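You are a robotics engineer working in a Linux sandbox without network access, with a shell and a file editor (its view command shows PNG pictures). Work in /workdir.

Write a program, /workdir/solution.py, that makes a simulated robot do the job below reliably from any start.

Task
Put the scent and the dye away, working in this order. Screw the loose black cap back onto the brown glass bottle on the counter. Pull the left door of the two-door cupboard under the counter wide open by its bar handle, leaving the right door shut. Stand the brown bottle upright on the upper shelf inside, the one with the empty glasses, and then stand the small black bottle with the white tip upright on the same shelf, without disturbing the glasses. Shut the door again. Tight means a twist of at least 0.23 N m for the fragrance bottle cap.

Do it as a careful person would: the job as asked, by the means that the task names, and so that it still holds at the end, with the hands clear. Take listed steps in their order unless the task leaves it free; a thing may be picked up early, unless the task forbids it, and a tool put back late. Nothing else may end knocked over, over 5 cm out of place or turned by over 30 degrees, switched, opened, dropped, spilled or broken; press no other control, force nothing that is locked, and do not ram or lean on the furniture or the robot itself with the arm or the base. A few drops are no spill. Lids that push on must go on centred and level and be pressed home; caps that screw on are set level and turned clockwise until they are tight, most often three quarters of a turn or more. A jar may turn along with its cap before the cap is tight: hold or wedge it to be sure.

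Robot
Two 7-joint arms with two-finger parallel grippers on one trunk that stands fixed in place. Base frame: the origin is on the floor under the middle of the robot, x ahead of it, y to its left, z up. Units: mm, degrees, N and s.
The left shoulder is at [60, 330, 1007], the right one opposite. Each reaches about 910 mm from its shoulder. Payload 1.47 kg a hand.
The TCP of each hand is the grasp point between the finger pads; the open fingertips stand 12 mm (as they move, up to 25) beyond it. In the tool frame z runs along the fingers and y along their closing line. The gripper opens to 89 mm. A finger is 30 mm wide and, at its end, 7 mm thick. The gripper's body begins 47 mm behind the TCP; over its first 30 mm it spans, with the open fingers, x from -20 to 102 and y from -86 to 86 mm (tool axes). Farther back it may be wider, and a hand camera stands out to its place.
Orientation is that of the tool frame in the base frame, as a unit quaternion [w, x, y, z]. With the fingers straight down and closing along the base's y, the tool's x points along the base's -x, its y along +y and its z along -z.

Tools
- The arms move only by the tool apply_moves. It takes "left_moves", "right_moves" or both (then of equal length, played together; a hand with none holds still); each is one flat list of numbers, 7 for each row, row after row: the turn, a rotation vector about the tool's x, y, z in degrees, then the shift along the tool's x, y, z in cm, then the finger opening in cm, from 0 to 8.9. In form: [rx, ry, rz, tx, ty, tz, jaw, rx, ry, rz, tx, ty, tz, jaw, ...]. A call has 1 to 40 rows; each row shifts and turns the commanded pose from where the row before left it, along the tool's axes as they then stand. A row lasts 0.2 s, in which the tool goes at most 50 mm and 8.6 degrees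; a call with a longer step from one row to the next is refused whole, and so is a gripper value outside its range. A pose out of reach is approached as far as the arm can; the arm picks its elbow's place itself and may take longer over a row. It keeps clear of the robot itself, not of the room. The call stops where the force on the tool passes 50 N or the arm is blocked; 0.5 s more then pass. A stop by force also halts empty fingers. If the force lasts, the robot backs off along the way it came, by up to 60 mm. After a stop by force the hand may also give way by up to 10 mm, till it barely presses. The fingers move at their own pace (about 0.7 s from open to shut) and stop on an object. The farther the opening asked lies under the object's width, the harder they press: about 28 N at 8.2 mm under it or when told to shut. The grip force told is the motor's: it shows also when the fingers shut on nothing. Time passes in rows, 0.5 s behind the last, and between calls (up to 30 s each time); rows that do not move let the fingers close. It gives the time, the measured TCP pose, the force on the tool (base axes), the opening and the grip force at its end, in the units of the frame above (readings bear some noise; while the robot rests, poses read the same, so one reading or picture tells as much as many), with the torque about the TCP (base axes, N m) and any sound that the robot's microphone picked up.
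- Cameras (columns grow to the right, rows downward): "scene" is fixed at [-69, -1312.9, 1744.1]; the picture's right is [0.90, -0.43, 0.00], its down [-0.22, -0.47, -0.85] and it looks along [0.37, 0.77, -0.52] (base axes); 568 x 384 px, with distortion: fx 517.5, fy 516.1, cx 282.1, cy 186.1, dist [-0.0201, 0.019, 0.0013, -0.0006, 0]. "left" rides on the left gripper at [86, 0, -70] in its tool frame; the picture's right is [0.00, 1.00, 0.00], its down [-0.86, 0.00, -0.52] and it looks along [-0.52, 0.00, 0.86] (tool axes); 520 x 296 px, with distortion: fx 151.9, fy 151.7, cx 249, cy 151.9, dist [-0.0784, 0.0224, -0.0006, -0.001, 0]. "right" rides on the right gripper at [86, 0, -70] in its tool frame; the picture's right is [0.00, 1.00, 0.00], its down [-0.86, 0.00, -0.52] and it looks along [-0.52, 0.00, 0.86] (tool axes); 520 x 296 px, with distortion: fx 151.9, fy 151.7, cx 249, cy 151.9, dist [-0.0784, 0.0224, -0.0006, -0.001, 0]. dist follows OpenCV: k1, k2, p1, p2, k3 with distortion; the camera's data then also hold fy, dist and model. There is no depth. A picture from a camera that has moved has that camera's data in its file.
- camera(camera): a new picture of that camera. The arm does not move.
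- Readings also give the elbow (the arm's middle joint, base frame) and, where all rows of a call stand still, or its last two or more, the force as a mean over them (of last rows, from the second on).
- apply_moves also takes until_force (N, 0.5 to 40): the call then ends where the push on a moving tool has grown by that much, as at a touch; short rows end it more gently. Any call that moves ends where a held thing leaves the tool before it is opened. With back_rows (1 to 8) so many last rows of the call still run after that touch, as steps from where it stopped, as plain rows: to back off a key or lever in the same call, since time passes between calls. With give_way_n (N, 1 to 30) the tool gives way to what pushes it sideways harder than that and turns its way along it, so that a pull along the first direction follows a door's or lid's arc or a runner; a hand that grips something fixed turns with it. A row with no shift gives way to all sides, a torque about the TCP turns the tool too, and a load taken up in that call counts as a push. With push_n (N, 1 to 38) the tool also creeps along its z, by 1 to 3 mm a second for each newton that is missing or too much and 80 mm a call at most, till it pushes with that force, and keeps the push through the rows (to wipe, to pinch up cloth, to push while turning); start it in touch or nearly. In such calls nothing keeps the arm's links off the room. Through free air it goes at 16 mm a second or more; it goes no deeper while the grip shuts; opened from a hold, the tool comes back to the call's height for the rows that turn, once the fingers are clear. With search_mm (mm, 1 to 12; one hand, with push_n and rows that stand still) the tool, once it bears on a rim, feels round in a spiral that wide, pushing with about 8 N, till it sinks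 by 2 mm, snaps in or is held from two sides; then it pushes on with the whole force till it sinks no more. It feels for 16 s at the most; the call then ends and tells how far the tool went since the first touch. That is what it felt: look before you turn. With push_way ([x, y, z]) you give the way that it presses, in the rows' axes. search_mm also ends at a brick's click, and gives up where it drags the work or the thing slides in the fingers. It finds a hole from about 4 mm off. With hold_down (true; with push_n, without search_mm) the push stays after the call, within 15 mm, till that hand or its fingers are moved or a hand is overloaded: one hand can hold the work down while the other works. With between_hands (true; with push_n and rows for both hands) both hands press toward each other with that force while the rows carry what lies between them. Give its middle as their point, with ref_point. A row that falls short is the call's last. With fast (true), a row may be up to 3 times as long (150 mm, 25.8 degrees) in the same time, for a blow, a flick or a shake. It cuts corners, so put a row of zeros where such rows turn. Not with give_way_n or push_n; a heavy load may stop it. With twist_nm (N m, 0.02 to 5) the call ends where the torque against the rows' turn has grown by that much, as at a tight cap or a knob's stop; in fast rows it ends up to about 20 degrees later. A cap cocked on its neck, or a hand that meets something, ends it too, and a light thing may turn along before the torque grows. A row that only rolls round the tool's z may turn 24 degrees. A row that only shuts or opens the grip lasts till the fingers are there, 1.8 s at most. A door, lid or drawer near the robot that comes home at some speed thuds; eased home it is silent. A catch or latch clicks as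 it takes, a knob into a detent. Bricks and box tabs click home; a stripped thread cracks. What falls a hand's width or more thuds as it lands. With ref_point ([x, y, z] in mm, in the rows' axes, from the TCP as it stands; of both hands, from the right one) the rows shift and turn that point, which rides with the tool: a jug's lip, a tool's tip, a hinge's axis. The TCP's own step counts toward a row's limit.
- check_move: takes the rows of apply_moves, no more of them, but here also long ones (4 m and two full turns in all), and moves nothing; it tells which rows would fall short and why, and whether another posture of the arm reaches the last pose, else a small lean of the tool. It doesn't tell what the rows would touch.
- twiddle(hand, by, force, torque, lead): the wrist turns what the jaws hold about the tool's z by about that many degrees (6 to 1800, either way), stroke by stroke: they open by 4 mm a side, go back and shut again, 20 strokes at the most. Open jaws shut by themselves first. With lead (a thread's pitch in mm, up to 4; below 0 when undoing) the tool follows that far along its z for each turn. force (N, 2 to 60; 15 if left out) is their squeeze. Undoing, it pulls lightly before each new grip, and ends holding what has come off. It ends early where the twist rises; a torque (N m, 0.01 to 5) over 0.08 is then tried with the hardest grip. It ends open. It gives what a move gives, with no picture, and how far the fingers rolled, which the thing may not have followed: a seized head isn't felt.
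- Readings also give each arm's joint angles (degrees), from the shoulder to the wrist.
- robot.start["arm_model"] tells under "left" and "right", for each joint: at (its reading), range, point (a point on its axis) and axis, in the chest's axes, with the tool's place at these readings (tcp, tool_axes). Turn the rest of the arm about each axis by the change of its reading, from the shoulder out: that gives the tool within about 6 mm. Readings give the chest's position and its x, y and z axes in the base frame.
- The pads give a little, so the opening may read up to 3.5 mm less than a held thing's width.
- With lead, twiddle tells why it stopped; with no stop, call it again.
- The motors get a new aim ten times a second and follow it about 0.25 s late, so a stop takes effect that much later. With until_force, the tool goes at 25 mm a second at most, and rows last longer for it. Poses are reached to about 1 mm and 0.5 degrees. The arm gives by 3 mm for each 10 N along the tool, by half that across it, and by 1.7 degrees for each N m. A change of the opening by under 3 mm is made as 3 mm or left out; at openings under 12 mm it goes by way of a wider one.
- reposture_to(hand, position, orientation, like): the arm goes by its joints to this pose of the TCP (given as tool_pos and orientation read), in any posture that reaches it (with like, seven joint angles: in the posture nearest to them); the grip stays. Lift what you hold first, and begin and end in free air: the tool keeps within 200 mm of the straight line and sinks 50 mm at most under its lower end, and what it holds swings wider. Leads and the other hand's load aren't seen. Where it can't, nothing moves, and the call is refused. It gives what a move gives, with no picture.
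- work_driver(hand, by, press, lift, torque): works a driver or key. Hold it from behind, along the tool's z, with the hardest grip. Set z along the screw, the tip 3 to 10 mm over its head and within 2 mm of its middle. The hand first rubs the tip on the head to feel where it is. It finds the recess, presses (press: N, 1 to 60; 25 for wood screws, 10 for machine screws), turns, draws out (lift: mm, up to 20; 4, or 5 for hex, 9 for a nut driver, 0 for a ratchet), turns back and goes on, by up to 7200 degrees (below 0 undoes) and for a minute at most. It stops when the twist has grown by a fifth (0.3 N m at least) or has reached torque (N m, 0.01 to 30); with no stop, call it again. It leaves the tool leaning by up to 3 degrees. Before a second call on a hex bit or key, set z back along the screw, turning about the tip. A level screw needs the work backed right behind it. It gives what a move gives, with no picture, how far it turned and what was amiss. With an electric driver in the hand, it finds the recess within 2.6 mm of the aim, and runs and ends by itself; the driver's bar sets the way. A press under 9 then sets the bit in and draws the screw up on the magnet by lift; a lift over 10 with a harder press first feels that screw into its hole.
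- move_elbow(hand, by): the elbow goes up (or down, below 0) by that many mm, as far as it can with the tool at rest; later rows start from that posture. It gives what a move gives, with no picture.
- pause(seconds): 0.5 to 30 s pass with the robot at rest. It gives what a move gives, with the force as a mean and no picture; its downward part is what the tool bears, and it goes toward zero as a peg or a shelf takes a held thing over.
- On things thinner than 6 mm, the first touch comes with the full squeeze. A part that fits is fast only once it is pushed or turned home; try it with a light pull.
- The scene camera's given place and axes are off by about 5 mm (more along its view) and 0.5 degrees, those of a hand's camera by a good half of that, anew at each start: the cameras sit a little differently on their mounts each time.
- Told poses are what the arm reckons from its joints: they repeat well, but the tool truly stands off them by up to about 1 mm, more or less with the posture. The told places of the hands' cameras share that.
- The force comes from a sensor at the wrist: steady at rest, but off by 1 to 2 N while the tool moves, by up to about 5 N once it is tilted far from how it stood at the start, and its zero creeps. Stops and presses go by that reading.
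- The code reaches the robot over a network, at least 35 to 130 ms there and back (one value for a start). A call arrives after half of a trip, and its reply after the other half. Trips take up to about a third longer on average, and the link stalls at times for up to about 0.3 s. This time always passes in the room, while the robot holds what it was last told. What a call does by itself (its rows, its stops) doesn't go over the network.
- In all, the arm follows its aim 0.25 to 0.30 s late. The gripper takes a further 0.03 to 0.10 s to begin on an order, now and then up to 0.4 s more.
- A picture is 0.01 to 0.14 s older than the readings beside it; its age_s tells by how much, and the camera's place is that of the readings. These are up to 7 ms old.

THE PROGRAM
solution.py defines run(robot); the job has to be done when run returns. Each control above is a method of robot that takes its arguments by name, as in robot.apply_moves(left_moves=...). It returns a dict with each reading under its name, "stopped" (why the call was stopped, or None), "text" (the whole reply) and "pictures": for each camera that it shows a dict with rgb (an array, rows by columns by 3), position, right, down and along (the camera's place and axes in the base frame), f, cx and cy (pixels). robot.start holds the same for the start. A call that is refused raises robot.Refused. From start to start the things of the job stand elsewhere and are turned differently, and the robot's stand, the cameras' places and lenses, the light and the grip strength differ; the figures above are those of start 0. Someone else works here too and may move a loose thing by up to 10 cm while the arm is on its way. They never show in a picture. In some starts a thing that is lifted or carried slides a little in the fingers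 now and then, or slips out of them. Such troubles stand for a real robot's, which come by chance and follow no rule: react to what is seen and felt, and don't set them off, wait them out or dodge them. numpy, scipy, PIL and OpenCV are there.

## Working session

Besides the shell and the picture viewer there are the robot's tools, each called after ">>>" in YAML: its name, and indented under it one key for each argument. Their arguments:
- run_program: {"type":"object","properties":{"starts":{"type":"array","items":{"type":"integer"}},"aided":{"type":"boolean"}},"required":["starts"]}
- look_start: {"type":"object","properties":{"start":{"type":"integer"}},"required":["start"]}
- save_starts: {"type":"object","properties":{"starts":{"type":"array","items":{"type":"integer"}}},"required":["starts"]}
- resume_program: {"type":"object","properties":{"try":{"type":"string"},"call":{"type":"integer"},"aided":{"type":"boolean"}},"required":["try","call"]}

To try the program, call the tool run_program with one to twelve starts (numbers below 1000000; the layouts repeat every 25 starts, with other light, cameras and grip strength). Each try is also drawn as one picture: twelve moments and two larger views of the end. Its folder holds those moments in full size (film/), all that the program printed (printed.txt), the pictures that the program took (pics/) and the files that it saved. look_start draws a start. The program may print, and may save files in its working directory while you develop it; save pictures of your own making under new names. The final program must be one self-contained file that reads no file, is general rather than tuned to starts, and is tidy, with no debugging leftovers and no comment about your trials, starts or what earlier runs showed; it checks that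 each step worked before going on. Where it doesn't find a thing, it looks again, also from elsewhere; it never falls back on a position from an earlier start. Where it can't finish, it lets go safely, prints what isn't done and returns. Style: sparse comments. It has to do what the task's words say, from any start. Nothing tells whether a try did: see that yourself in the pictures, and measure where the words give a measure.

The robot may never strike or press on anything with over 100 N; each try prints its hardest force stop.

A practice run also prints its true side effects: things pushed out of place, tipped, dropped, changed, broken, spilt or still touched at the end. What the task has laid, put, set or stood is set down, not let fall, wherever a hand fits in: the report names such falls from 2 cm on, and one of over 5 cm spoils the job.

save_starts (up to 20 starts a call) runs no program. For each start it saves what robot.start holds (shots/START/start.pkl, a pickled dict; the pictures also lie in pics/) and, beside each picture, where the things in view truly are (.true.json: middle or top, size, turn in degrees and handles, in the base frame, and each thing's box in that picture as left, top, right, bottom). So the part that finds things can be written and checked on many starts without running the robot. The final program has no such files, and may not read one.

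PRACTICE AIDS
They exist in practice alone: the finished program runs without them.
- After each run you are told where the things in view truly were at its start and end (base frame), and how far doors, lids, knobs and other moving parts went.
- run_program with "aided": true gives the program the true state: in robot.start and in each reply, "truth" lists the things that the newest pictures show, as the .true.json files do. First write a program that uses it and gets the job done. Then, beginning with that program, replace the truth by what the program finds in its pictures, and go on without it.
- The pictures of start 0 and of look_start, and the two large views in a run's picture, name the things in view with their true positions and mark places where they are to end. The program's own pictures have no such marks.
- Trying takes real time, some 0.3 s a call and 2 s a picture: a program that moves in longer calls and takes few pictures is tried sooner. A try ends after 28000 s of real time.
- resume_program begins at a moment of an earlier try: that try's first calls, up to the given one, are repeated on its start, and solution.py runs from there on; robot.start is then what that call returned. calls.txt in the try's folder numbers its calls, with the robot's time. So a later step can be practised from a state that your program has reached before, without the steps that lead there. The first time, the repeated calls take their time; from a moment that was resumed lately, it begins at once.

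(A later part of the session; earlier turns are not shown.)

```bash
cd /workdir; ls dev dev/src runs; wc -l dev/src/*.py; cat dev/src/a_model.py
```

```text
dev:
a.png
b.png
base.py
cam.py
dbg.py
e1.py
e10.py
e11.py
e2.py
e3.py
e4.py
e5.py
e6.py
e7.py
e8.py
e9.py
kin.py
kin0.py
list.py
m0.png
m1.png
m2.png
mk.sh
mock.py
mont.py
ns.py
off.py
ov.py
spheres.py
src
t.py
t2.py
t3.py
t4.py

dev/src:
a_model.py
b_plan.py
c_body.py
d_sight.py
e_work.py
f_job.py

runs:
003_start0
004_start0
005_start20
006_start20
007_start20
008_start4
009_start4
010_start4
011_start4
012_start4
013_start4
  287 dev/src/a_model.py
  121 dev/src/b_plan.py
   91 dev/src/c_body.py
  287 dev/src/d_sight.py
  294 dev/src/e_work.py
  352 dev/src/f_job.py
 1432 total
"""Cap the scent bottle, open the cupboard, shelve scent and dye, shut the door (mm, degrees, N)."""
from collections import namedtuple

import cv2
import numpy as np
from scipy import ndimage, optimize
from scipy.sparse.csgraph import dijkstra
from scipy.spatial.transform import Rotation

HANDS = ('left', 'right')
UP = np.array([0., 0., 1.])

# Furniture measures. Cupboard frame: origin under the left door's hinge, u inward, v to the left.
TOP, SHELF, DECK = 910., 520., 740.
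TOP_U, TOP_V, TOP_THICK = (-40., 588.), (-790., 510.), 40.
DOOR_WIDTH, DOOR_THICK = 385., 19.
BAR_U, BAR_V, RIGHT_BAR_V, BAR_Z = -38., -349., -422., (660., 832.)
DECK_X, DECK_Y = (-130., 161.), (-455., 455.)

# Radius and height of the things and of their parts, and the balls (height, radius) that stand for them when held.
SIZE = {'bottle': (23.5, 104.), 'dye': (14., 95.), 'cap': (14., 18.)}
BULK = {'bottle': [(23.5, 70), (14, 104)], 'dye': [(14, 63), (10, 92)], 'cap': [(14, 18)]}
BALLS = {'bottle': [(28, 25), (55, 25), (88, 17)], 'dye': [(18, 15), (40, 15), (62, 15), (84, 12)], 'cap': [(12, 9)]}

# Arm hull as capsules: link, both ends from the shoulder with all joints at zero, radius.
HULL = [(0, (0, 0, -240), (0, 0, 0), 52), (0, (0, 50, 0), (0, 50, 0), 52),
        (1, (0, 80, 0), (0, 80, 125), 50), (1, (0, 40, 125), (0, 0, 125), 52), (1, (0, 0, 165), (0, 0, 200), 50),
        (2, (25, 20, 245), (52, 28, 293), 50), (2, (52, -15, 293), (52, -15, 293), 48),
        (3, (52, -62, 293), (-25, -60, 395), 46), (3, (-25, 0, 380), (-25, 0, 480), 47),
        (4, (-25, 0, 520), (-25, -55, 600), 42), (4, (-25, -52, 635), (-25, -52, 635), 41),
        (5, (-25, 0, 635), (-25, 32, 635), 42), (5, (-63, 22, 637), (-101, 0, 635), 44),
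        (5, (-101, 0, 668), (-101, 0, 700), 42), (6, (-101, 0, 735), (-101, 0, 735), 44)]
PALM = [(0, y, -118, 37) for y in (-20, 20)] + [(0, y, -88, 32) for y in (-24, 0, 24)] + \
       [(x, y, -59, 13) for x in (-10, 10) for y in (-36, -12, 12, 36)] + \
       [(-42, y, z, 16) for y in (-8, 8) for z in (-113, -90)] + [(92, 0, -78, 19), (68, 0, -98, 10), (50, 0, -111, 10)]
ARM_MARGIN, PALM_MARGIN = 10., 3.


class Trouble(Exception):
    """A step did not work out."""


def rot_z(angle):
    a = np.radians(np.asarray(angle, float))
    c, s, o = np.cos(a), np.sin(a), np.zeros_like(a)
    return np.stack([c, -s, o, s, c, o, o, o, o + 1], -1).reshape(a.shape + (3, 3))


def aim(yaw, pitch, roll=0.):
    """Tool axes pointing along yaw, pitch below level; the camera is on top at roll 0."""
    c, s = np.cos(np.radians(pitch)), np.sin(np.radians(pitch))
    return rot_z(yaw) @ np.array([[s, 0, c], [0, -1, 0], [c, 0, -s]]) @ rot_z(roll)


def bearing(v):
    return np.degrees(np.arctan2(v[1], v[0]))


def turn_between(R0, R1):
    """Rotation vectors (base axes, radians) that take R0 to R1."""
    E = R1 @ np.swapaxes(R0, -1, -2)
    v = np.stack([E[..., 2, 1] - E[..., 1, 2], E[..., 0, 2] - E[..., 2, 0], E[..., 1, 0] - E[..., 0, 1]], -1) / 2
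    s = np.linalg.norm(v, axis=-1, keepdims=True)
    return v * np.arctan2(s, (np.trace(E, axis1=-2, axis2=-1)[..., None] - 1) / 2) / np.maximum(s, 1e-12)


def between(a, b, n):
    """n poses from just after pose a up to pose b."""
    w = Rotation.from_matrix(b[1] @ a[1].T).as_rotvec()
    return [(a[0] + (b[0] - a[0]) * f, Rotation.from_rotvec(w * f).as_matrix() @ a[1]) for f in np.arange(1, n + 1) / n]


def spaced(poses, step, turn):
    """The poses after the first, filled in so that no step is longer than given."""
    out = []
    for a, b in zip(poses, poses[1:]):
        angle = np.degrees(Rotation.from_matrix(b[1] @ a[1].T).magnitude())
        out += between(a, b, int(max(np.linalg.norm(b[0] - a[0]) / step, angle / turn)) + 1)
    return out


def tip_reach(jaw):
    """How far the fingertips stand beyond the TCP."""
    return np.sqrt(55. ** 2 - ((jaw - 18) / 2) ** 2) - 30


def finger_balls(jaw):
    tip, half = tip_reach(jaw), jaw / 2
    side = [(x, half + dy, tip - dz, 7) for x in (-8, 8) for dy, dz in ((3, 7), (4, 19), (6, 31))]
    side += [(0, half + 13, tip - 46, 13), (0, half + 28, tip - 62, 13), (0, half / 2 + 36, -74, 12)]
    return np.array(side + [(x, -y, z, r) for x, y, z, r in side])


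def block(centre, yaw, half, z, radius=0., handle=False):
    """An upright box with rounded sides. The fingers may touch a handle."""
    return centre[0], centre[1], np.cos(np.radians(yaw)), np.sin(np.radians(yaw)), *half, *z, radius, handle


def post(foot, radius, height):
    return block(foot, 0, (0, 0), (foot[2], foot[2] + height), radius)


def distance_to(X, blocks):
    x, y, z = np.ascontiguousarray(np.moveaxis(X, -1, 0), np.float32)
    best = np.full(x.shape, 1e8, np.float32)
    for cx, cy, c, s, hx, hy, z0, z1, radius, _ in np.array(blocks, np.float32):
        dx, dy = x - cx, y - cy
        a, b = np.maximum(np.abs(dx * c + dy * s) - hx, 0), np.maximum(np.abs(dy * c - dx * s) - hy, 0)
        flat = np.maximum(np.sqrt(a * a + b * b) - radius, 0)
        best = np.minimum(best, flat ** 2 + np.maximum(np.maximum(z0 - z, z - z1), 0) ** 2)
    return np.sqrt(best)


class Cupboard:
    """The counter with its cupboard, placed by the left door's hinge and its inward direction."""

    def __init__(self, x, y, yaw):
        self.hinge, self.yaw = np.array([x, y, 0.]), yaw

    def at(self, u, v, z, door=0.):
        return self.hinge + np.stack(np.broadcast_arrays(u, v, z), -1) @ rot_z(self.yaw - door).T

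    def local(self, p):
        return (p - self.hinge) @ rot_z(self.yaw)

    def bears(self, p, margin):
        u, v, _ = self.local(p)
        return TOP_U[0] + margin < u < TOP_U[1] - margin and TOP_V[0] + margin < v < TOP_V[1] - margin

    def box(self, u, v, z, door=0., handle=False):
        return block(self.at(np.mean(u), np.mean(v), 0, door), self.yaw - door,
                     (np.ptp(u) / 2, np.ptp(v) / 2), z, 0., handle)

    def blocks(self, door):
        bar = (BAR_U - 6, 0)
        return [self.box(TOP_U, TOP_V, (TOP - TOP_THICK - 2, TOP)),
                self.box((DOOR_THICK, 590), (-20, 515), (0, 870)), self.box((-44, 20), (50, 515), (0, 830)),
                self.box((0, 590), (-785, -DOOR_WIDTH), (0, 870)),
                self.box(bar, (RIGHT_BAR_V - 6, RIGHT_BAR_V + 6), BAR_Z),
                self.box((30, 590), (-400, 0), (0, SHELF)), self.box((20, 590), (-400, 0), (848, 870)),
                self.box((215, 590), (-400, 0), (SHELF, SHELF + 100)),
                self.box((590, 900), (-2000, 900), (0, 2500)), self.box((-2000, 900), (515, 900), (0, 2500)),
                self.box((330, 590), TOP_V, (1230, 1650)), self.box((-2000, 900), (-2000, -1100), (0, 1050)),
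                self.box((0, DOOR_THICK), (-DOOR_WIDTH, 0), (150, 868), door),
                self.box(bar, (BAR_V - 6, BAR_V + 6), BAR_Z, door, handle=True),
                block((np.mean(DECK_X), 0), 0, (np.ptp(DECK_X) / 2, DECK_Y[1]), (680, DECK)),
                post((0, 0, 0), 110, 700), post((-100, 0, DECK), 45, 1000)]

    def widest(self, gap):
        """How far the door opens before it comes within gap of the robot's platform."""
        for door in np.arange(0, 90.1, .25):
            edge = self.at(np.array([0, DOOR_THICK, BAR_U - 6]), np.array([-DOOR_WIDTH, -DOOR_WIDTH, BAR_V]), 0, door)
            if ((edge[:, 0] < DECK_X[1] + gap) & (np.abs(edge[:, 1]) < DECK_Y[1] + gap)).any():
                break
        return door


class Arm:
    """Batch kinematics (joints in radians) and hull of one arm."""

    def __init__(self, model, chest):
        P, A = np.array(model['point'], float), np.array(model['axis'], float)
        A /= np.linalg.norm(A, axis=1)[:, None]
        tcp, T = np.array(model['tcp'], float), np.array(model['tool_axes'], float).T
        for i in range(7):
            R = Rotation.from_rotvec(-np.radians(model['at'][i]) * A[i]).as_matrix()
            P[i + 1:], A[i + 1:] = (P[i + 1:] - P[i]) @ R.T + P[i], A[i + 1:] @ R.T
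            tcp, T = R @ (tcp - P[i]) + P[i], R @ T
        self.points, self.axes = np.vstack([P, tcp]) + chest, A
        self.tool = Rotation.from_matrix(T).as_matrix()
        self.skew = np.array([np.cross(np.eye(3), a) for a in A])
        self.low, self.high = np.radians(np.array(model['range']).T)
        self.shoulder = self.points[0]
        self.hull = [[] for _ in range(7)]
        for link, a, b, r in HULL:
            for x in np.linspace(a, b, int(np.ceil(np.linalg.norm(np.subtract(a, b)) / r)) + 1):
                self.hull[link].append([*(x + self.shoulder - self.points[link]), r + ARM_MARGIN])

    def frames(self, q):
        q = np.atleast_2d(q)
        o, R = np.empty((len(q), 8, 3)), np.empty((len(q), 8, 3, 3))
        M, x = np.eye(3), self.shoulder
        for i, K in enumerate(self.skew):
            a = q[:, i, None, None]
            M = M @ (np.eye(3) + np.sin(a) * K + (1 - np.cos(a)) * (K @ K))
            o[:, i], R[:, i] = x, M
            x = x + M @ (self.points[i + 1] - self.points[i])
        o[:, 7], R[:, 7] = x, M @ self.tool
        return o, R

    def poses(self, q):
        o, R = self.frames(q)
        return o[:, 7], R[:, 7]

    def jacobian(self, q):
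        o, R = self.frames(q)
        w = np.einsum('nijk,ik->nij', R[:, :7], self.axes)
        return o[:, 7], R[:, 7], np.concatenate([np.cross(w, o[:, 7:] - o[:, :7]) / 300, w], 2)

    def solve(self, q, p, R, rounds, damping=1e-4):
        """Least joint motion to the poses, as the arm itself moves; gives joints and the miss in mm."""
        q = np.atleast_2d(q)
        for i in range(rounds + 1):
            x, M, J = self.jacobian(q)
            miss = np.concatenate([(p - x) / 300, turn_between(M, R)], 1)
            if i == rounds or np.abs(miss).max() < 2e-4:
                return q, np.linalg.norm(miss, axis=1) * 300
            d = (J @ np.linalg.solve(np.swapaxes(J, 1, 2) @ J + damping * np.eye(6), miss[..., None]))[..., 0]
            q = np.clip(q + d / np.maximum(1, np.abs(d).max(1, keepdims=True) / .6), self.low, self.high)

    def agility(self, q):
        J = self.jacobian(q)[2]
        return np.sqrt(np.abs(np.linalg.eigvalsh(np.swapaxes(J, 1, 2) @ J)[:, 0]))

    def slack(self, q):
        return np.degrees(np.minimum(q - self.low, self.high - q).min(-1))


class Space:
    """One arm with its jaw opening and load among blocks and the other arm's balls."""

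    def __init__(self, arm, jaw, blocks, other=None, load=None):
        self.arm, self.other, self.load = arm, other, load
        self.fixed, self.handles = [b for b in blocks if not b[-1]], [b for b in blocks if b[-1]]
        fingers = finger_balls(jaw)
        self.hand = np.vstack([np.array(PALM) + (0, 0, 0, PALM_MARGIN), fingers] + ([load.balls()] if load else []))
        self.parts = [np.array(h) for h in arm.hull] + [self.hand]
        self.link = np.concatenate([[i] * len(part) for i, part in enumerate(self.parts)])
        self.radius = np.concatenate([part[:, 3] for part in self.parts])
        self.first_palm = len(self.link) - len(self.hand)
        self.first_finger = self.first_palm + len(PALM)

    def centres(self, q):
        o, R = self.arm.frames(q)
        return np.concatenate([o[:, i, None] + part[:, :3] @ np.swapaxes(R[:, i], 1, 2)
                               for i, part in enumerate(self.parts)], 1)

    def balls(self, q):
        return np.c_[self.centres(q)[0], self.radius]

    def outer_gaps(self, X, first):
        """Gaps of the balls from number first on, with centres X, to all that is not this arm."""
        d = distance_to(X, self.fixed)
        if self.handles:
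            n = self.first_finger - first
            d[:, :n] = np.minimum(d[:, :n], distance_to(X[:, :n], self.handles))
        if self.other is not None:
            B = self.other.astype(np.float32)
            flat = X.reshape(-1, 3).astype(np.float32)
            near = ((flat > (B[:, :3] - B[:, 3:]).min(0) - 130) & (flat < (B[:, :3] + B[:, 3:]).max(0) + 130)).all(1)
            x = flat[near]
            square = (x * x).sum(1)[:, None] - 2 * x @ B[:, :3].T + (B[:, :3] ** 2).sum(1)
            apart = np.full(len(flat), 1e3, np.float32)
            apart[near] = (np.sqrt(np.abs(square)) - B[:, 3]).min(1)
            d = np.minimum(d, apart.reshape(d.shape))
        return d - self.radius[first:]

    def hand_gap(self, p, R):
        return self.outer_gaps(p[:, None] + self.hand[:, :3] @ np.swapaxes(R, 1, 2), self.first_palm).min(1)

    def gaps(self, q):
        """Smallest gap of links, palm and fingers with load, for each posture."""
        X = self.centres(q)
        first = np.argmax(self.link == 1)
        d = self.outer_gaps(X[:, first:], first)
        out = np.minimum.reduceat(d, [0, self.first_palm - first, self.first_finger - first], 1)
        X = X.astype(np.float32)
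        for link, below in ((4, 1), (5, 2), (6, 3), (7, 4)):
            a, b = self.link == link, self.link <= below
            A, B = X[:, a], X[:, b]
            square = (A * A).sum(2)[:, :, None] - 2 * A @ np.swapaxes(B, 1, 2) + (B * B).sum(2)[:, None]
            own = (np.sqrt(np.abs(square)) - self.radius[a, None] - self.radius[b]).min((1, 2))
            out[:, 0] = np.minimum(out[:, 0], own + ARM_MARGIN)
        return out


class Load:
    """A held thing: its foot and its up direction in the tool's axes."""

    def __init__(self, name, foot, up):
        self.name, self.foot, self.up = name, foot, up

    def balls(self):
        return np.array([[*(self.foot + self.up * z), r] for z, r in BALLS[self.name]])

    def lean(self, R):
        return np.degrees(np.arccos(np.clip((R @ self.up)[..., 2], -1, 1)))
```

```bash
cd /workdir; cat dev/src/b_plan.py dev/src/c_body.py
```

```text
RNG = np.random.default_rng(1)
SEED_RANGE = np.radians([[-110, -60, -110, 30, -170, -80, -160], [110, 90, 110, 160, 170, 140, 160]])
JOINT_WEIGHT = np.array([1.5, 1.5, 1.2, 1.2, .8, .8, .5])


def hardship(arm, q, gaps):
    """Penalty terms per posture for nearness to things, to joint limits and to singularities."""
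    return np.c_[np.exp(-gaps / (25, 15, 12)) * (1.5, 1, 1), np.exp(-arm.slack(q) / 12), 2 * np.exp(-arm.agility(q) / .05)]


def drive(spaces, P, R, q):
    """Take each posture along its tool path; gives the numbers, joints and hardship of those that stay clear."""
    arm = spaces[0].arm
    rows, Q, worst = np.arange(len(q)), q[:, None], np.zeros((len(q), 5))
    for t, space in enumerate(spaces):
        q, miss = arm.solve(Q[:, -1], P[rows, t], R[rows, t], 5)
        gaps = space.gaps(q)
        ok = (miss < 1) & (arm.slack(q) > 3) & (np.abs(q - Q[:, -1]).max(1) < .7) & (gaps.min(1) > 0)
        worst = np.maximum(worst, hardship(arm, q, gaps))
        rows, Q, worst = rows[ok], np.concatenate([Q, q[:, None]], 1)[ok], worst[ok]
        if not len(rows):
            break
    return rows, Q[:, 1:], worst.sum(1)


def options(spaces, paths, extra, near, travel, tries=2400, keep=300):
    """Rank ways to run one of the tool paths (lists of poses, one space for each pose) from the posture near.

    Gives (cost, path number, joints along it, whether a straight move leads there), cheapest first."""
    arm = spaces[0].arm
    P, R = np.array([[p for p, _ in path] for path in paths]), np.array([[r for _, r in path] for path in paths])
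    extra = np.broadcast_to(extra, len(paths))
    alive = np.flatnonzero(np.linalg.norm(P - 247 * R[..., 2] - arm.shoulder, axis=2).max(1) < 725)
    for t, space in enumerate(spaces):
        if len(alive):
            alive = alive[space.hand_gap(P[alive, t], R[alive, t]) > 0]
    if not len(alive):
        return []

    def effort(q):
        return .15 * np.linalg.norm((q - near) * JOINT_WEIGHT, axis=-1)

    def tried(q, which, surcharge, straight):
        rows, Q, cost = drive(spaces, P[which], R[which], q)
        return [(c + effort(way[0]) + extra[which[i]] + surcharge[i], which[i], way, straight)
                for c, i, way in zip(cost, rows, Q)]

    which = alive[np.argsort(extra[alive] + RNG.uniform(0, .5, len(alive)))[:keep]]
    (here,), (axes,) = arm.poses(near)
    f = np.linspace(0, 1, 15)[1:, None]
    turns = (Rotation.from_matrix(R[which, 0] @ axes.T).as_rotvec()[:, None] * f).reshape(-1, 3)
    rows, Q, cost = drive([travel] * len(f), here + (P[which, :1] - here) * f,
                          Rotation.from_rotvec(turns).as_matrix().reshape(len(which), -1, 3, 3) @ axes,
                          np.tile(near, (len(which), 1)))
    found = tried(Q[:, -1], which[rows], .3 * cost, True) if len(rows) else []

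    which = np.resize(RNG.permutation(alive), min(tries, 60 * len(alive)))
    q, miss = arm.solve(RNG.uniform(*SEED_RANGE, (len(which), 7)), P[which, 0], R[which, 0], 18, 1e-3)
    ok = (miss < 3) & (arm.slack(q) > 3)
    q, which = q[ok], which[ok]
    if len(q):
        gaps = spaces[0].gaps(q)
        guess = hardship(arm, q, gaps).sum(1) + effort(q) + extra[which] + RNG.uniform(0, .7, len(q))
        order = [i for i in np.argsort(guess) if gaps[i].min() > 0]
        for first in range(0, len(order), keep):
            part = order[first:first + keep]
            found += tried(q[part], which[part], np.full(len(part), .7), False)
            if len(found) > keep // 4:
                break
    return sorted(found, key=lambda option: option[0])


def line(q0, q1, step=.05):
    return np.linspace(q0, q1, int(np.linalg.norm((q1 - q0) * JOINT_WEIGHT) / step) + 2)


def route(space, q0, q1, lean=25.):
    """A clear joint path from q0 to q1 that keeps a load upright, or None (a lazy roadmap)."""
    arm, load = space.arm, space.load
    ends = np.array([q0, q1])
    end_gaps = space.gaps(ends)
    if load:
        lean = max(lean, load.lean(arm.poses(ends)[1]).max() + 3)

    def clear(q, wanted):
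        away = np.linalg.norm((q[:, None] - ends) * JOINT_WEIGHT, axis=2)
        need = np.minimum(wanted, (np.minimum(end_gaps, wanted) - 2 + 45 * away[..., None]).min(1))
        ok = (space.gaps(q) > need).all(1) & (arm.slack(q) > min(2, arm.slack(ends).min() - .5))
        return ok & (load.lean(arm.poses(q)[1]) < lean) if load else ok

    if clear(line(q0, q1), 22).all():
        return line(q0, q1)
    for count, spread, wanted in ((300, .35, 22), (600, .6, 15), (1200, .9, 8)):
        q = q0 + (q1 - q0) * RNG.uniform(-.1, 1.1, (count, 1))
        q = np.clip(q + RNG.normal(0, spread, q.shape) * RNG.uniform(.2, 1, (count, 1)), arm.low, arm.high)
        if load:
            p, R = arm.poses(q)
            up = R @ load.up
            axis = np.cross(up, UP)
            axis *= (np.radians(load.lean(R)) / np.maximum(np.linalg.norm(axis, axis=1), 1e-9))[:, None]
            q = arm.solve(q, p, Rotation.from_rotvec(axis).as_matrix() @ R, 8, 1e-2)[0]
        nodes = np.vstack([ends, q[clear(q, wanted) & (arm.agility(q) > .04)][:300]])
        cost = np.linalg.norm((nodes[:, None] - nodes) * JOINT_WEIGHT, axis=2) ** 1.25 + .15
        good = np.zeros(cost.shape, bool)
        for _ in range(250):
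            total, before = dijkstra(cost, indices=0, return_predecessors=True)
            if total[1] > 1e5:
                break
            stops = [1]
            while stops[0]:
                stops.insert(0, before[stops[0]])
            for a, b in zip(stops, stops[1:]):
                if not good[a, b]:
                    good[a, b] = good[b, a] = clear(line(nodes[a], nodes[b]), wanted).all()
                    if not good[a, b]:
                        cost[a, b] = cost[b, a] = 1e6
            if all(good[a, b] for a, b in zip(stops, stops[1:])):
                return np.vstack([q0] + [line(nodes[a], nodes[b])[1:] for a, b in zip(stops, stops[1:])])
    return None


class Body:
    """The robot's two arms: readings, moves and pictures."""

    def __init__(self, robot):
        self.robot, self.now = robot, robot.start
        chest = np.array(self.now['chest position'], float)
        self.arms = {hand: Arm(self.now['arm_model'][hand], chest) for hand in HANDS}
        self.jaw = {hand: min(self.width(hand), 89.) for hand in HANDS}

    def call(self, tool, **arguments):
        try:
            self.now = getattr(self.robot, tool)(**arguments)
        except self.robot.Refused as refusal:
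            raise Trouble(f'{tool} was refused ({refusal})')
        return self.now['stopped']

    def pose(self, hand):
        w, x, y, z = self.now[hand + '_orientation']
        return np.array(self.now[hand + '_tool_pos'], float), Rotation.from_quat([x, y, z, w]).as_matrix()

    def joints(self, hand):
        return np.radians(self.now[hand + '_joint angles'])

    def force(self, hand):
        return np.array(self.now[hand + '_force'], float)

    def torque(self, hand):
        return np.array(self.now[hand + '_wrist_torque'], float)

    def width(self, hand):
        return self.now[hand + '_gripper_width']

    def rows(self, hand, rows, **feel):
        """Play rows of turn (degrees) and shift (mm) in the tool's axes; gives why it stopped, if it did."""
        rows = np.array(rows, float)
        rows = np.c_[rows[:, :3], rows[:, 3:] / 10, np.full(len(rows), self.jaw[hand] / 10)]
        for first in range(0, len(rows), 40):
            if self.call('apply_moves', **{hand + '_moves': rows[first:first + 40].ravel().tolist()}, **feel):
                break
        return self.now['stopped']

    def move(self, hand, poses, step=30., turn=7., **feel):
        way = [self.pose(hand)] + spaced([self.pose(hand)] + list(poses), step, turn)
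        return self.rows(hand, [[*Rotation.from_matrix(R0.T @ R1).as_rotvec(degrees=True), *(R0.T @ (p1 - p0))]
                                for (p0, R0), (p1, R1) in zip(way, way[1:])], **feel)

    def shift(self, hand, by, step=30., **feel):
        p, R = self.pose(hand)
        return self.move(hand, [(p + by, R)], step, **feel)

    def grip(self, hand, jaw):
        self.jaw[hand] = float(np.clip(jaw, 0, 89))
        self.rows(hand, np.zeros((1, 6)))
        return self.width(hand)

    def rest(self, seconds=.5):
        self.call('pause', seconds=seconds)

    def follow(self, hand, path, space):
        """Take the arm along a joint path: by rows where its own posture stays near, else by its joints."""
        arm = self.arms[hand]
        P, R = arm.poses(path)
        needed = np.minimum(space.gaps(path), 20) - 6
        at = 0
        while at < len(path) - 1 or np.abs(self.joints(hand) - path[-1]).max() > np.radians(4):
            q, ahead = self.joints(hand), []
            for i in range(at + 1, len(path)):
                q, miss = arm.solve(q, P[i], R[i], 3)
                if miss[0] > 1 or np.abs(q - path[i]).max() > np.radians(9) or arm.agility(q)[0] < .04:
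                    break
                ahead.append(q[0])
            count = np.argmin(np.r_[(space.gaps(np.array(ahead)) > needed[at + 1:][:len(ahead)]).all(1), 0]) if ahead else 0
            if count > 2 or 0 < count == len(path) - 1 - at:
                stopped = self.move(hand, zip(P[at + 1:at + 1 + count], R[at + 1:]), 45, 8)
                at += count
            else:
                last = at == len(path) - 1
                near = np.abs(path[at + 1:] - self.joints(hand)).max(1) < np.radians(13)
                at = min(at + max(np.argmin(np.r_[near, 0]), 1), len(path) - 1)
                x, y, z, w = Rotation.from_matrix(R[at]).as_quat()
                stopped = self.call('reposture_to', hand=hand, position=P[at].tolist(), orientation=[w, x, y, z],
                                    like=np.degrees(path[at]).tolist())
                if last and not stopped:
                    break
            if stopped:
                raise Trouble(f'the {hand} arm was stopped ({stopped})')
            if np.abs(self.joints(hand) - path[at]).max() > np.radians(20):
                return False
        return True
```

```bash
cd /workdir; cat dev/src/d_sight.py
```

```text
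# Looks of the things from the foot up: height, radius, and how the part below counts as dark low, dark high, light.
PROFILE = {'bottle': [(0, 22, 0, 0, 0), (9, 23, 1, 0, 0), (50, 23, .25, 0, 0), (62, 23, .3, 1, 0), (80, 10, .3, 1, 0),
                      (100, 10, 0, .7, 0)],
           'dye': [(0, 13.5, 0, 0, 0), (17, 14, 1, 0, 0), (43, 14, .06, .06, 0), (63, 14, 0, 1, 0), (64, 11, 0, 1, 0),
                   (82, 10, 0, 0, 1), (95, 2, 0, 0, 1)],
           'cap': [(0, 14, 0, 0, 0), (17, 14, 1, 1, 0)]}
CHANCE_FIT = {'bottle': .15, 'dye': .22, 'cap': .38}
CIRCLE = rot_z(np.arange(0, 360, 15))[:, :, 0]


def ramp(x, zero, one):
    return np.clip((x - zero) / (one - zero), 0, 1)


def peak_of(score):
    """Row and column of the highest value, to a fraction of a cell."""
    at = np.array(np.unravel_index(np.argmax(score), score.shape))
    fine = at.astype(float)
    for axis, step in enumerate(np.eye(score.ndim, dtype=int)):
        if 0 < at[axis] < score.shape[axis] - 1:
            a, b, c = (score[tuple(at + k * step)] for k in (-1, 0, 1))
            fine[axis] += (c - a) / (2 * (2 * b - a - c) + 1e-9)
    return fine


class View:
    """A picture with its camera; `free` marks the pixels that the robot (given as balls) leaves free."""

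    def __init__(self, data, balls):
        self.rgb = np.asarray(data['rgb'], np.float32)
        self.at = np.array(data['position'], float)
        self.axes = np.array([data['right'], data['down'], data['along']], float)
        self.lens = np.array([[data['f'], 0, data['cx']], [0, data.get('fy', data['f']), data['cy']], [0, 0, 1.]])
        self.warp = np.array(data.get('dist', np.zeros(5)), float)
        self.size = self.rgb.shape[1::-1]
        w, h = self.size[0] // 2, self.size[1] // 2
        self.sight = self.rays(np.stack(np.meshgrid(np.arange(w), np.arange(h)), -1) * 2 + .5).astype(np.float32)
        free = np.ones((h, w), np.uint8)
        for *centre, r in balls:
            to = np.array(centre) - self.at
            r += 2.5 + .008 * np.linalg.norm(to)
            if to @ to > (r + 25) ** 2:
                free[self.sight @ to.astype(np.float32) > np.sqrt(to @ to - r * r)] = 0
        self.free = self.enlarged(cv2.morphologyEx(free, cv2.MORPH_OPEN, np.ones((5, 5), np.uint8)))

    def enlarged(self, half):
        return cv2.resize(half.astype(np.float32), self.size, interpolation=cv2.INTER_NEAREST)

    def rays(self, pixels):
        flat = cv2.undistortPointsIter(np.reshape(pixels, (-1, 1, 2)).astype(float), self.lens, self.warp, None, None,
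                                       (3, 20, 1e-6))[:, 0]
        way = np.c_[flat, np.ones(len(flat))] @ self.axes
        return (way / np.linalg.norm(way, axis=1)[:, None]).reshape(np.shape(pixels)[:-1] + (3,))

    def on_plane(self, rays, z):
        return self.at + rays * ((z - self.at[2]) / np.minimum(rays[..., 2:], -1e-3))

    def project(self, X):
        c = (X - self.at) @ self.axes.T
        x, y = (np.clip(c[..., i] / np.maximum(c[..., 2], 1e-3), -2.6, 2.6) for i in (0, 1))
        k1, k2, p1, p2, k3 = self.warp
        r = x * x + y * y
        g = np.maximum(1 + r * (k1 + r * (k2 + r * k3)), .7)
        bent = np.stack([x * g + 2 * p1 * x * y + p2 * (r + 2 * x * x), y * g + p1 * (r + 2 * y * y) + 2 * p2 * x * y], -1)
        return bent * self.lens.diagonal()[:2] + self.lens[:2, 2]

    def sample(self, image, X):
        """The image's values at the points X (rows by columns by 3); zero outside the picture."""
        return cv2.remap(image, self.project(X).astype(np.float32), None, cv2.INTER_LINEAR)

    def warmth(self):
        """About 1 on wood and 0 on grey or white, whatever the colour of the light."""
        red, _, blue = np.moveaxis(cv2.GaussianBlur(self.rgb, (0, 0), .8), 2, 0)
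        lit = (self.free > 0) & (red > np.percentile(red, 40)) & (red < 250)
        warm = red - blue * np.percentile(red[lit] / (blue[lit] + 1), 12)
        return warm / max(np.percentile(warm[lit], 92), 8)

    def region(self, cupboard, z, u, v):
        """Free pixels that look at a level rectangle of the cupboard's frame."""
        p = cupboard.local(self.on_plane(self.sight, z))
        return self.free * self.enlarged((p[..., 0] > u[0]) & (p[..., 0] < u[1]) & (p[..., 1] > v[0]) & (p[..., 1] < v[1])) > 0

    def shades(self, ground):
        """How brown, how black and how much darker each pixel is, against the colour of the ground pixels."""
        ratio = self.rgb / np.maximum(np.median(self.rgb[ground], 0), 1)
        red, green = ratio[..., 0], ratio[..., 1]
        reddish = ramp((red - green) / (red + green + .15), .06, .2)
        brown = ramp(green, .7, .4) * (.25 + .75 * reddish)
        return brown, ramp(green, .62, .3) * (1 - reddish), ramp(green, .85, .5)

    def drawn(self, name, foot):
        """The thing's picture in four layers (dark low, dark high, light, all) and the corner of this cut-out."""
        rings = self.project(np.array([foot + z * UP + r * CIRCLE for z, r, *_ in PROFILE[name]]))
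        corner = np.floor(rings.min((0, 1))).astype(int) - 8
        w, h = np.minimum(np.ceil(rings.max((0, 1))).astype(int) + 9 - corner, 400)
        layers = np.zeros((3 * h, 3 * w, 4), np.float32)
        for a, b, (_, _, *shade) in zip(rings, rings[1:], PROFILE[name][1:]):
            outline = cv2.convexHull(np.round((np.vstack([a, b]) - corner) * 3 + 1).astype(np.int32))
            cv2.fillConvexPoly(layers, outline, (*shade, 1))
        return cv2.split(cv2.resize(layers, (w, h), interpolation=cv2.INTER_AREA)), corner

    def hiding(self, name, foot):
        """The pixels that a thing takes up."""
        layers, corner = self.drawn(name, foot)
        return cv2.dilate(cv2.warpAffine(layers[3], np.c_[np.eye(2), corner], self.size), np.ones((3, 3))) > .2

    def match(self, name, foot, dark, dim, free):
        """Fit a thing that stands about at foot to the dark pixels; gives how well it fits (0 to 1) and its foot."""
        middle = SIZE[name][1] * .4 * UP
        for spread in (1., .3, .1):
            if np.linalg.norm(foot + middle - self.at) < 60 or not self.shows(foot + middle):
                return 0., foot
            (low, high, light, inside), corner = self.drawn(name, foot)
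            rim = int(np.clip(np.sqrt(inside.sum()) / 6, 4 if name == 'cap' else 3, 6))
            light = light + cv2.dilate(inside, cv2.getStructuringElement(cv2.MORPH_ELLIPSE, (2 * rim + 1,) * 2)) - inside
            play = int(spread * max(inside.shape) / 2) + 2

            def mean(image, part):
                cut = cv2.warpAffine(image, np.c_[np.eye(2), play - corner], np.add(part.shape[::-1], 2 * play))
                return cv2.matchTemplate(cut, part / (part.sum() + 1e-3), cv2.TM_CCORR)

            low, high = (np.abs(mean(dark * free, part)) / np.maximum(mean(free, part), .8) for part in (low, high))
            score = np.sqrt(low * high) - mean(dim * free, light) - np.maximum(.75 - mean(free, light), 0)
            pixel = self.project(foot + middle) + peak_of(score)[::-1] - play
            foot = self.on_plane(self.rays(pixel), foot[2] + middle[2]) - middle
        return float(score.max()), foot

    def shows(self, point):
        pixel = self.project(point)
        return bool((pixel > 0).all() and (pixel < self.size).all())

    def sightings(self, names, cupboard):
        """For each of the things, the places on the counter where this view shows it, as (fit, foot)."""
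        ground = self.region(cupboard, TOP, TOP_U, TOP_V)
        if ground.sum() < 1500:
            return {name: [] for name in names}
        brown, black, dim = self.shades(ground)
        found, free = {}, self.free
        for name in (name for name in PROFILE if name in names):
            dark = brown if name == 'bottle' else black
            _, _, stats, centres = cv2.connectedComponentsWithStats(((dark * free > .5) & ground).astype(np.uint8))
            blobs = [i for i in 1 + np.argsort(-stats[1:, 4])[:12] if stats[i, 4] > 4]
            lift = SIZE[name][1] * .35
            feet = [self.on_plane(self.rays(centres[i]), TOP + lift) - lift * UP for i in blobs]
            fits = [self.match(name, foot, dark, dim if name == 'cap' else (dim + dark) / 2, free) for foot in feet]
            fits = [(fit, foot) for fit, foot in fits if fit > CHANCE_FIT[name] and cupboard.bears(foot, 0)]
            found[name] = sorted(fits, key=lambda f: -f[0])
            if found[name] and found[name][0][0] > CHANCE_FIT[name] + .14:
                free = free * ~self.hiding(name, found[name][0][1])
        return found


def find_cupboard(views):
    """Lay the counter top over the wood seen in the views, then fit its edges; None if it is not there."""
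    warmth = [view.warmth() for view in views]
    cells = np.arange(-1800, 1801, 15.)
    grid = np.stack([*np.meshgrid(cells, cells, indexing='ij'), np.full((len(cells),) * 2, TOP - 5)], -1)
    seen = [view.sample(view.free, grid) for view in views]
    wood = sum((ramp(view.sample(warm, grid), .35, .7) - .5) * free for view, warm, free in zip(views, warmth, seen))
    wood = wood / np.maximum(sum(seen), 1)
    box = np.array([np.ptp(TOP_V), np.ptp(TOP_U)]) // 30 * 2 + 1
    best = (0,)
    for yaw in range(-88, 89, 2):
        turned = cv2.warpAffine(wood, cv2.getRotationMatrix2D(((len(cells) - 1) / 2,) * 2, -yaw, 1), wood.shape)
        inner, outer = (cv2.boxFilter(turned, -1, tuple(map(int, box + k)), normalize=False, borderType=0) for k in (0, 12))
        score = np.where(cells[:, None] > 0, 2 * inner - outer, 0)
        i, j = np.unravel_index(np.argmax(score), score.shape)
        best = max(best, (score[i, j], yaw, cells[i], cells[j]))
    if best[0] < .12 * box.prod():
        return None
    pose = np.array([*(rot_z(best[1]) @ (best[2] - np.mean(TOP_U), best[3] - np.mean(TOP_V), 0))[:2], best[1]])
    for play in (130, 60, 45):
        points, outward, trust = map(np.concatenate, zip(*(
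            counter_edge(view, warm, Cupboard(*pose), play) for view, warm in zip(views, warmth))))
        if len(points) < 15:
            return None
        edge = np.where(outward > 0, (TOP_U[1], TOP_V[1], 0), (TOP_U[0], TOP_V[0], 0))

        def misses(x):
            return np.r_[((Cupboard(*x).local(points) - edge) * outward).sum(1) * trust, (x - pose) / 200]

        pose = optimize.least_squares(misses, pose, loss='soft_l1' if play > 100 else 'cauchy', x_scale=(1, 1, .1)).x
    return Cupboard(*pose)


def counter_edge(view, warmth, cupboard, play):
    """Points where the wood ends, with the outward way (cupboard frame) of their side and the trust in them."""
    found = []
    across = np.linspace(-play, play, 101)
    for axis, side in ((0, 0), (1, 0), (1, 1), (0, 1)):
        limits, out = (TOP_U, TOP_V), np.eye(3)[axis] * (2 * side - 1)
        along = np.arange(limits[1 - axis][0] + 20, 170 if axis and side else limits[1 - axis][1] - 40, 12 if axis else 20)
        faces = side == 0 and cupboard.local(view.at)[axis] < limits[axis][0]
        P = np.outer(along, np.eye(3)[1 - axis]) + np.eye(3)[axis] * limits[axis][side] + UP * (TOP - TOP_THICK * faces)
        X = cupboard.at(*np.moveaxis(P[:, None] + across[:, None] * out, -1, 0))
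        level = view.sample(warmth, X)
        if side:  # the walls shade the wood beside them
            light = view.sample(view.rgb[..., 0], X) + 1
            level *= np.median(light[:, :20], 1, keepdims=True) / light
        for x, w, free in zip(X, level, view.sample(view.free, X).min(1)):
            inner, outer = np.median(w[:20]), np.median(w[-20:])
            if free > .99 and inner - outer > .3:
                point = x[np.argmax(np.cumsum(w - (inner + outer) / 2))] + (x[1] - x[0]) / 2
                way = point - view.at
                slant = abs(way[2]) / np.hypot(way[2], way @ rot_z(cupboard.yaw) @ out)
                found.append((point, out, slant / (2 + .007 * np.linalg.norm(way))))
    return [np.reshape([f[i] for f in found], shape) for i, shape in enumerate(((-1, 3), (-1, 3), (-1,)))]


def find_things(views, cupboard, names):
    """The feet of those things on the counter that the views agree on."""
    sightings = [view.sightings(names, cupboard) for view in views]
    things = {}
    for name in names:
        best = .08
        for _, foot in (sighting for seen in sightings for sighting in seen[name]):
            support, feet = 0., []
            for view, seen in zip(views, sightings):
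                near = [(fit, other) for fit, other in seen[name] if np.linalg.norm(other - foot) < 45]
                if near:
                    support += near[0][0] - CHANCE_FIT[name]
                    feet.append((near[0][1], near[0][0] / np.linalg.norm(foot - view.at) ** 2))
                elif view.sample(view.free, foot + 10 * UP + 25 * CIRCLE[None]).min() > .5:
                    support -= .12
            if support > best:
                best, things[name] = support, np.average([f for f, _ in feet], 0, [w for _, w in feet])
    return things


def find_clutter(views, cupboard, things):
    """Blocks for all else on the counter: the space through which no view sees bare wood."""
    u, v, levels = np.arange(0, 540, 10.), np.arange(-760, 470, 10.), (8, 35, 65, 100, 160)
    bare, taken = np.zeros((2, len(levels) - 1, len(u), len(v)), bool)
    for view in views:
        ground = view.region(cupboard, TOP, TOP_U, TOP_V)
        if ground.sum() < 1500:
            continue
        light = cv2.GaussianBlur(view.rgb[..., 0], (0, 0), .8) + 1
        tint = view.warmth() / light
        around = cv2.medianBlur(np.where(ground, light - 1, np.median(light[ground])).astype(np.uint8), 61)
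        odd = (tint < .72 * np.median(tint[ground])) | (light < .8 * around)
        mine = sum((view.hiding(name, foot) for name, foot in things.items() if view.shows(foot)), np.zeros(odd.shape))
        free = view.free * (cv2.dilate(mine, np.ones((11, 11))) == 0)
        for i, z in enumerate(levels[:-1]):
            X = cupboard.at(u[:, None], v, TOP + z)
            bare[i] |= view.sample(view.free * ~odd, X) > .9
            taken[i] |= view.sample(free * odd, X) > .5
    solid = taken & ~bare
    count, labels = cv2.connectedComponents(cv2.morphologyEx(solid[0].astype(np.uint8), cv2.MORPH_OPEN, np.ones((3, 3))))
    blocks = []
    for cells in (labels == k for k in range(1, count)):
        i, j = np.nonzero(cells)
        centre, size, yaw = cv2.minAreaRect(np.c_[u[i], v[j]].astype(np.float32))
        top = levels[np.argmin([(level & cells).sum() > .15 * len(i) for level in solid] + [False])]
        blocks.append(block(cupboard.at(*centre, 0), cupboard.yaw + yaw, np.array(size) / 2, (TOP, TOP + top), 15))
    return blocks


def upright_lines(view, feet, z, offsets):
    """Brightness beside upright lines, by line, piece of height and offset across the view; and which pieces show."""
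    to = feet[:, :2] - view.at[:2]
    across = np.c_[to[:, 1], -to[:, 0], np.zeros(len(to))] / np.linalg.norm(to, axis=1)[:, None]
    X = feet[:, None, None] + np.linspace(*z, 24)[:, None, None] * UP + np.array(offsets)[:, None] * across[:, None, None]
    X = X.reshape(len(feet), -1, 3)
    light, free = (view.sample(image, X).reshape(len(feet), 4, 6, -1) for image in (np.log(view.rgb.mean(2) + 10), view.free))
    return light.mean(2), free.min((2, 3)) > .9


def bar_fit(view, feet):
    """How clearly both sides of an upright bar handle show at each of the feet."""
    light, shown = upright_lines(view, feet, (BAR_Z[0] + 6, BAR_Z[1] - 6), (-7.6, -4.4, 4.4, 7.6))
    sides = (np.minimum(np.abs(light[..., 1::2] - light[..., ::2]), .4) * shown[..., None]).sum(1)
    return np.sqrt(sides.prod(1)) / np.maximum(shown.sum(1), 2)


def find_handles(view, cupboard):
    """The cupboard moved sideways till both bars and the gap between the shut doors lie as seen, or None."""
    shifts = np.arange(-80, 80, .5)
    left, right, gap = (cupboard.at(u, v + shifts, 0) for u, v in ((BAR_U, BAR_V), (BAR_U, RIGHT_BAR_V), (0, -DOOR_WIDTH)))
    light, shown = upright_lines(view, gap, (560, 850), (-4, 0, 4))
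    crack = (np.clip(light[..., ::2].min(2) - light[..., 1], 0, .3) * shown).sum(1) / np.maximum(shown.sum(1), 2)
    score = sum(ndimage.gaussian_filter1d(part, 3) for part in (bar_fit(view, left), bar_fit(view, right), crack))
    if score.max() < .15:
        return None
    return Cupboard(*cupboard.at(0, shifts[np.argmax(score)], 0)[:2], cupboard.yaw)
```

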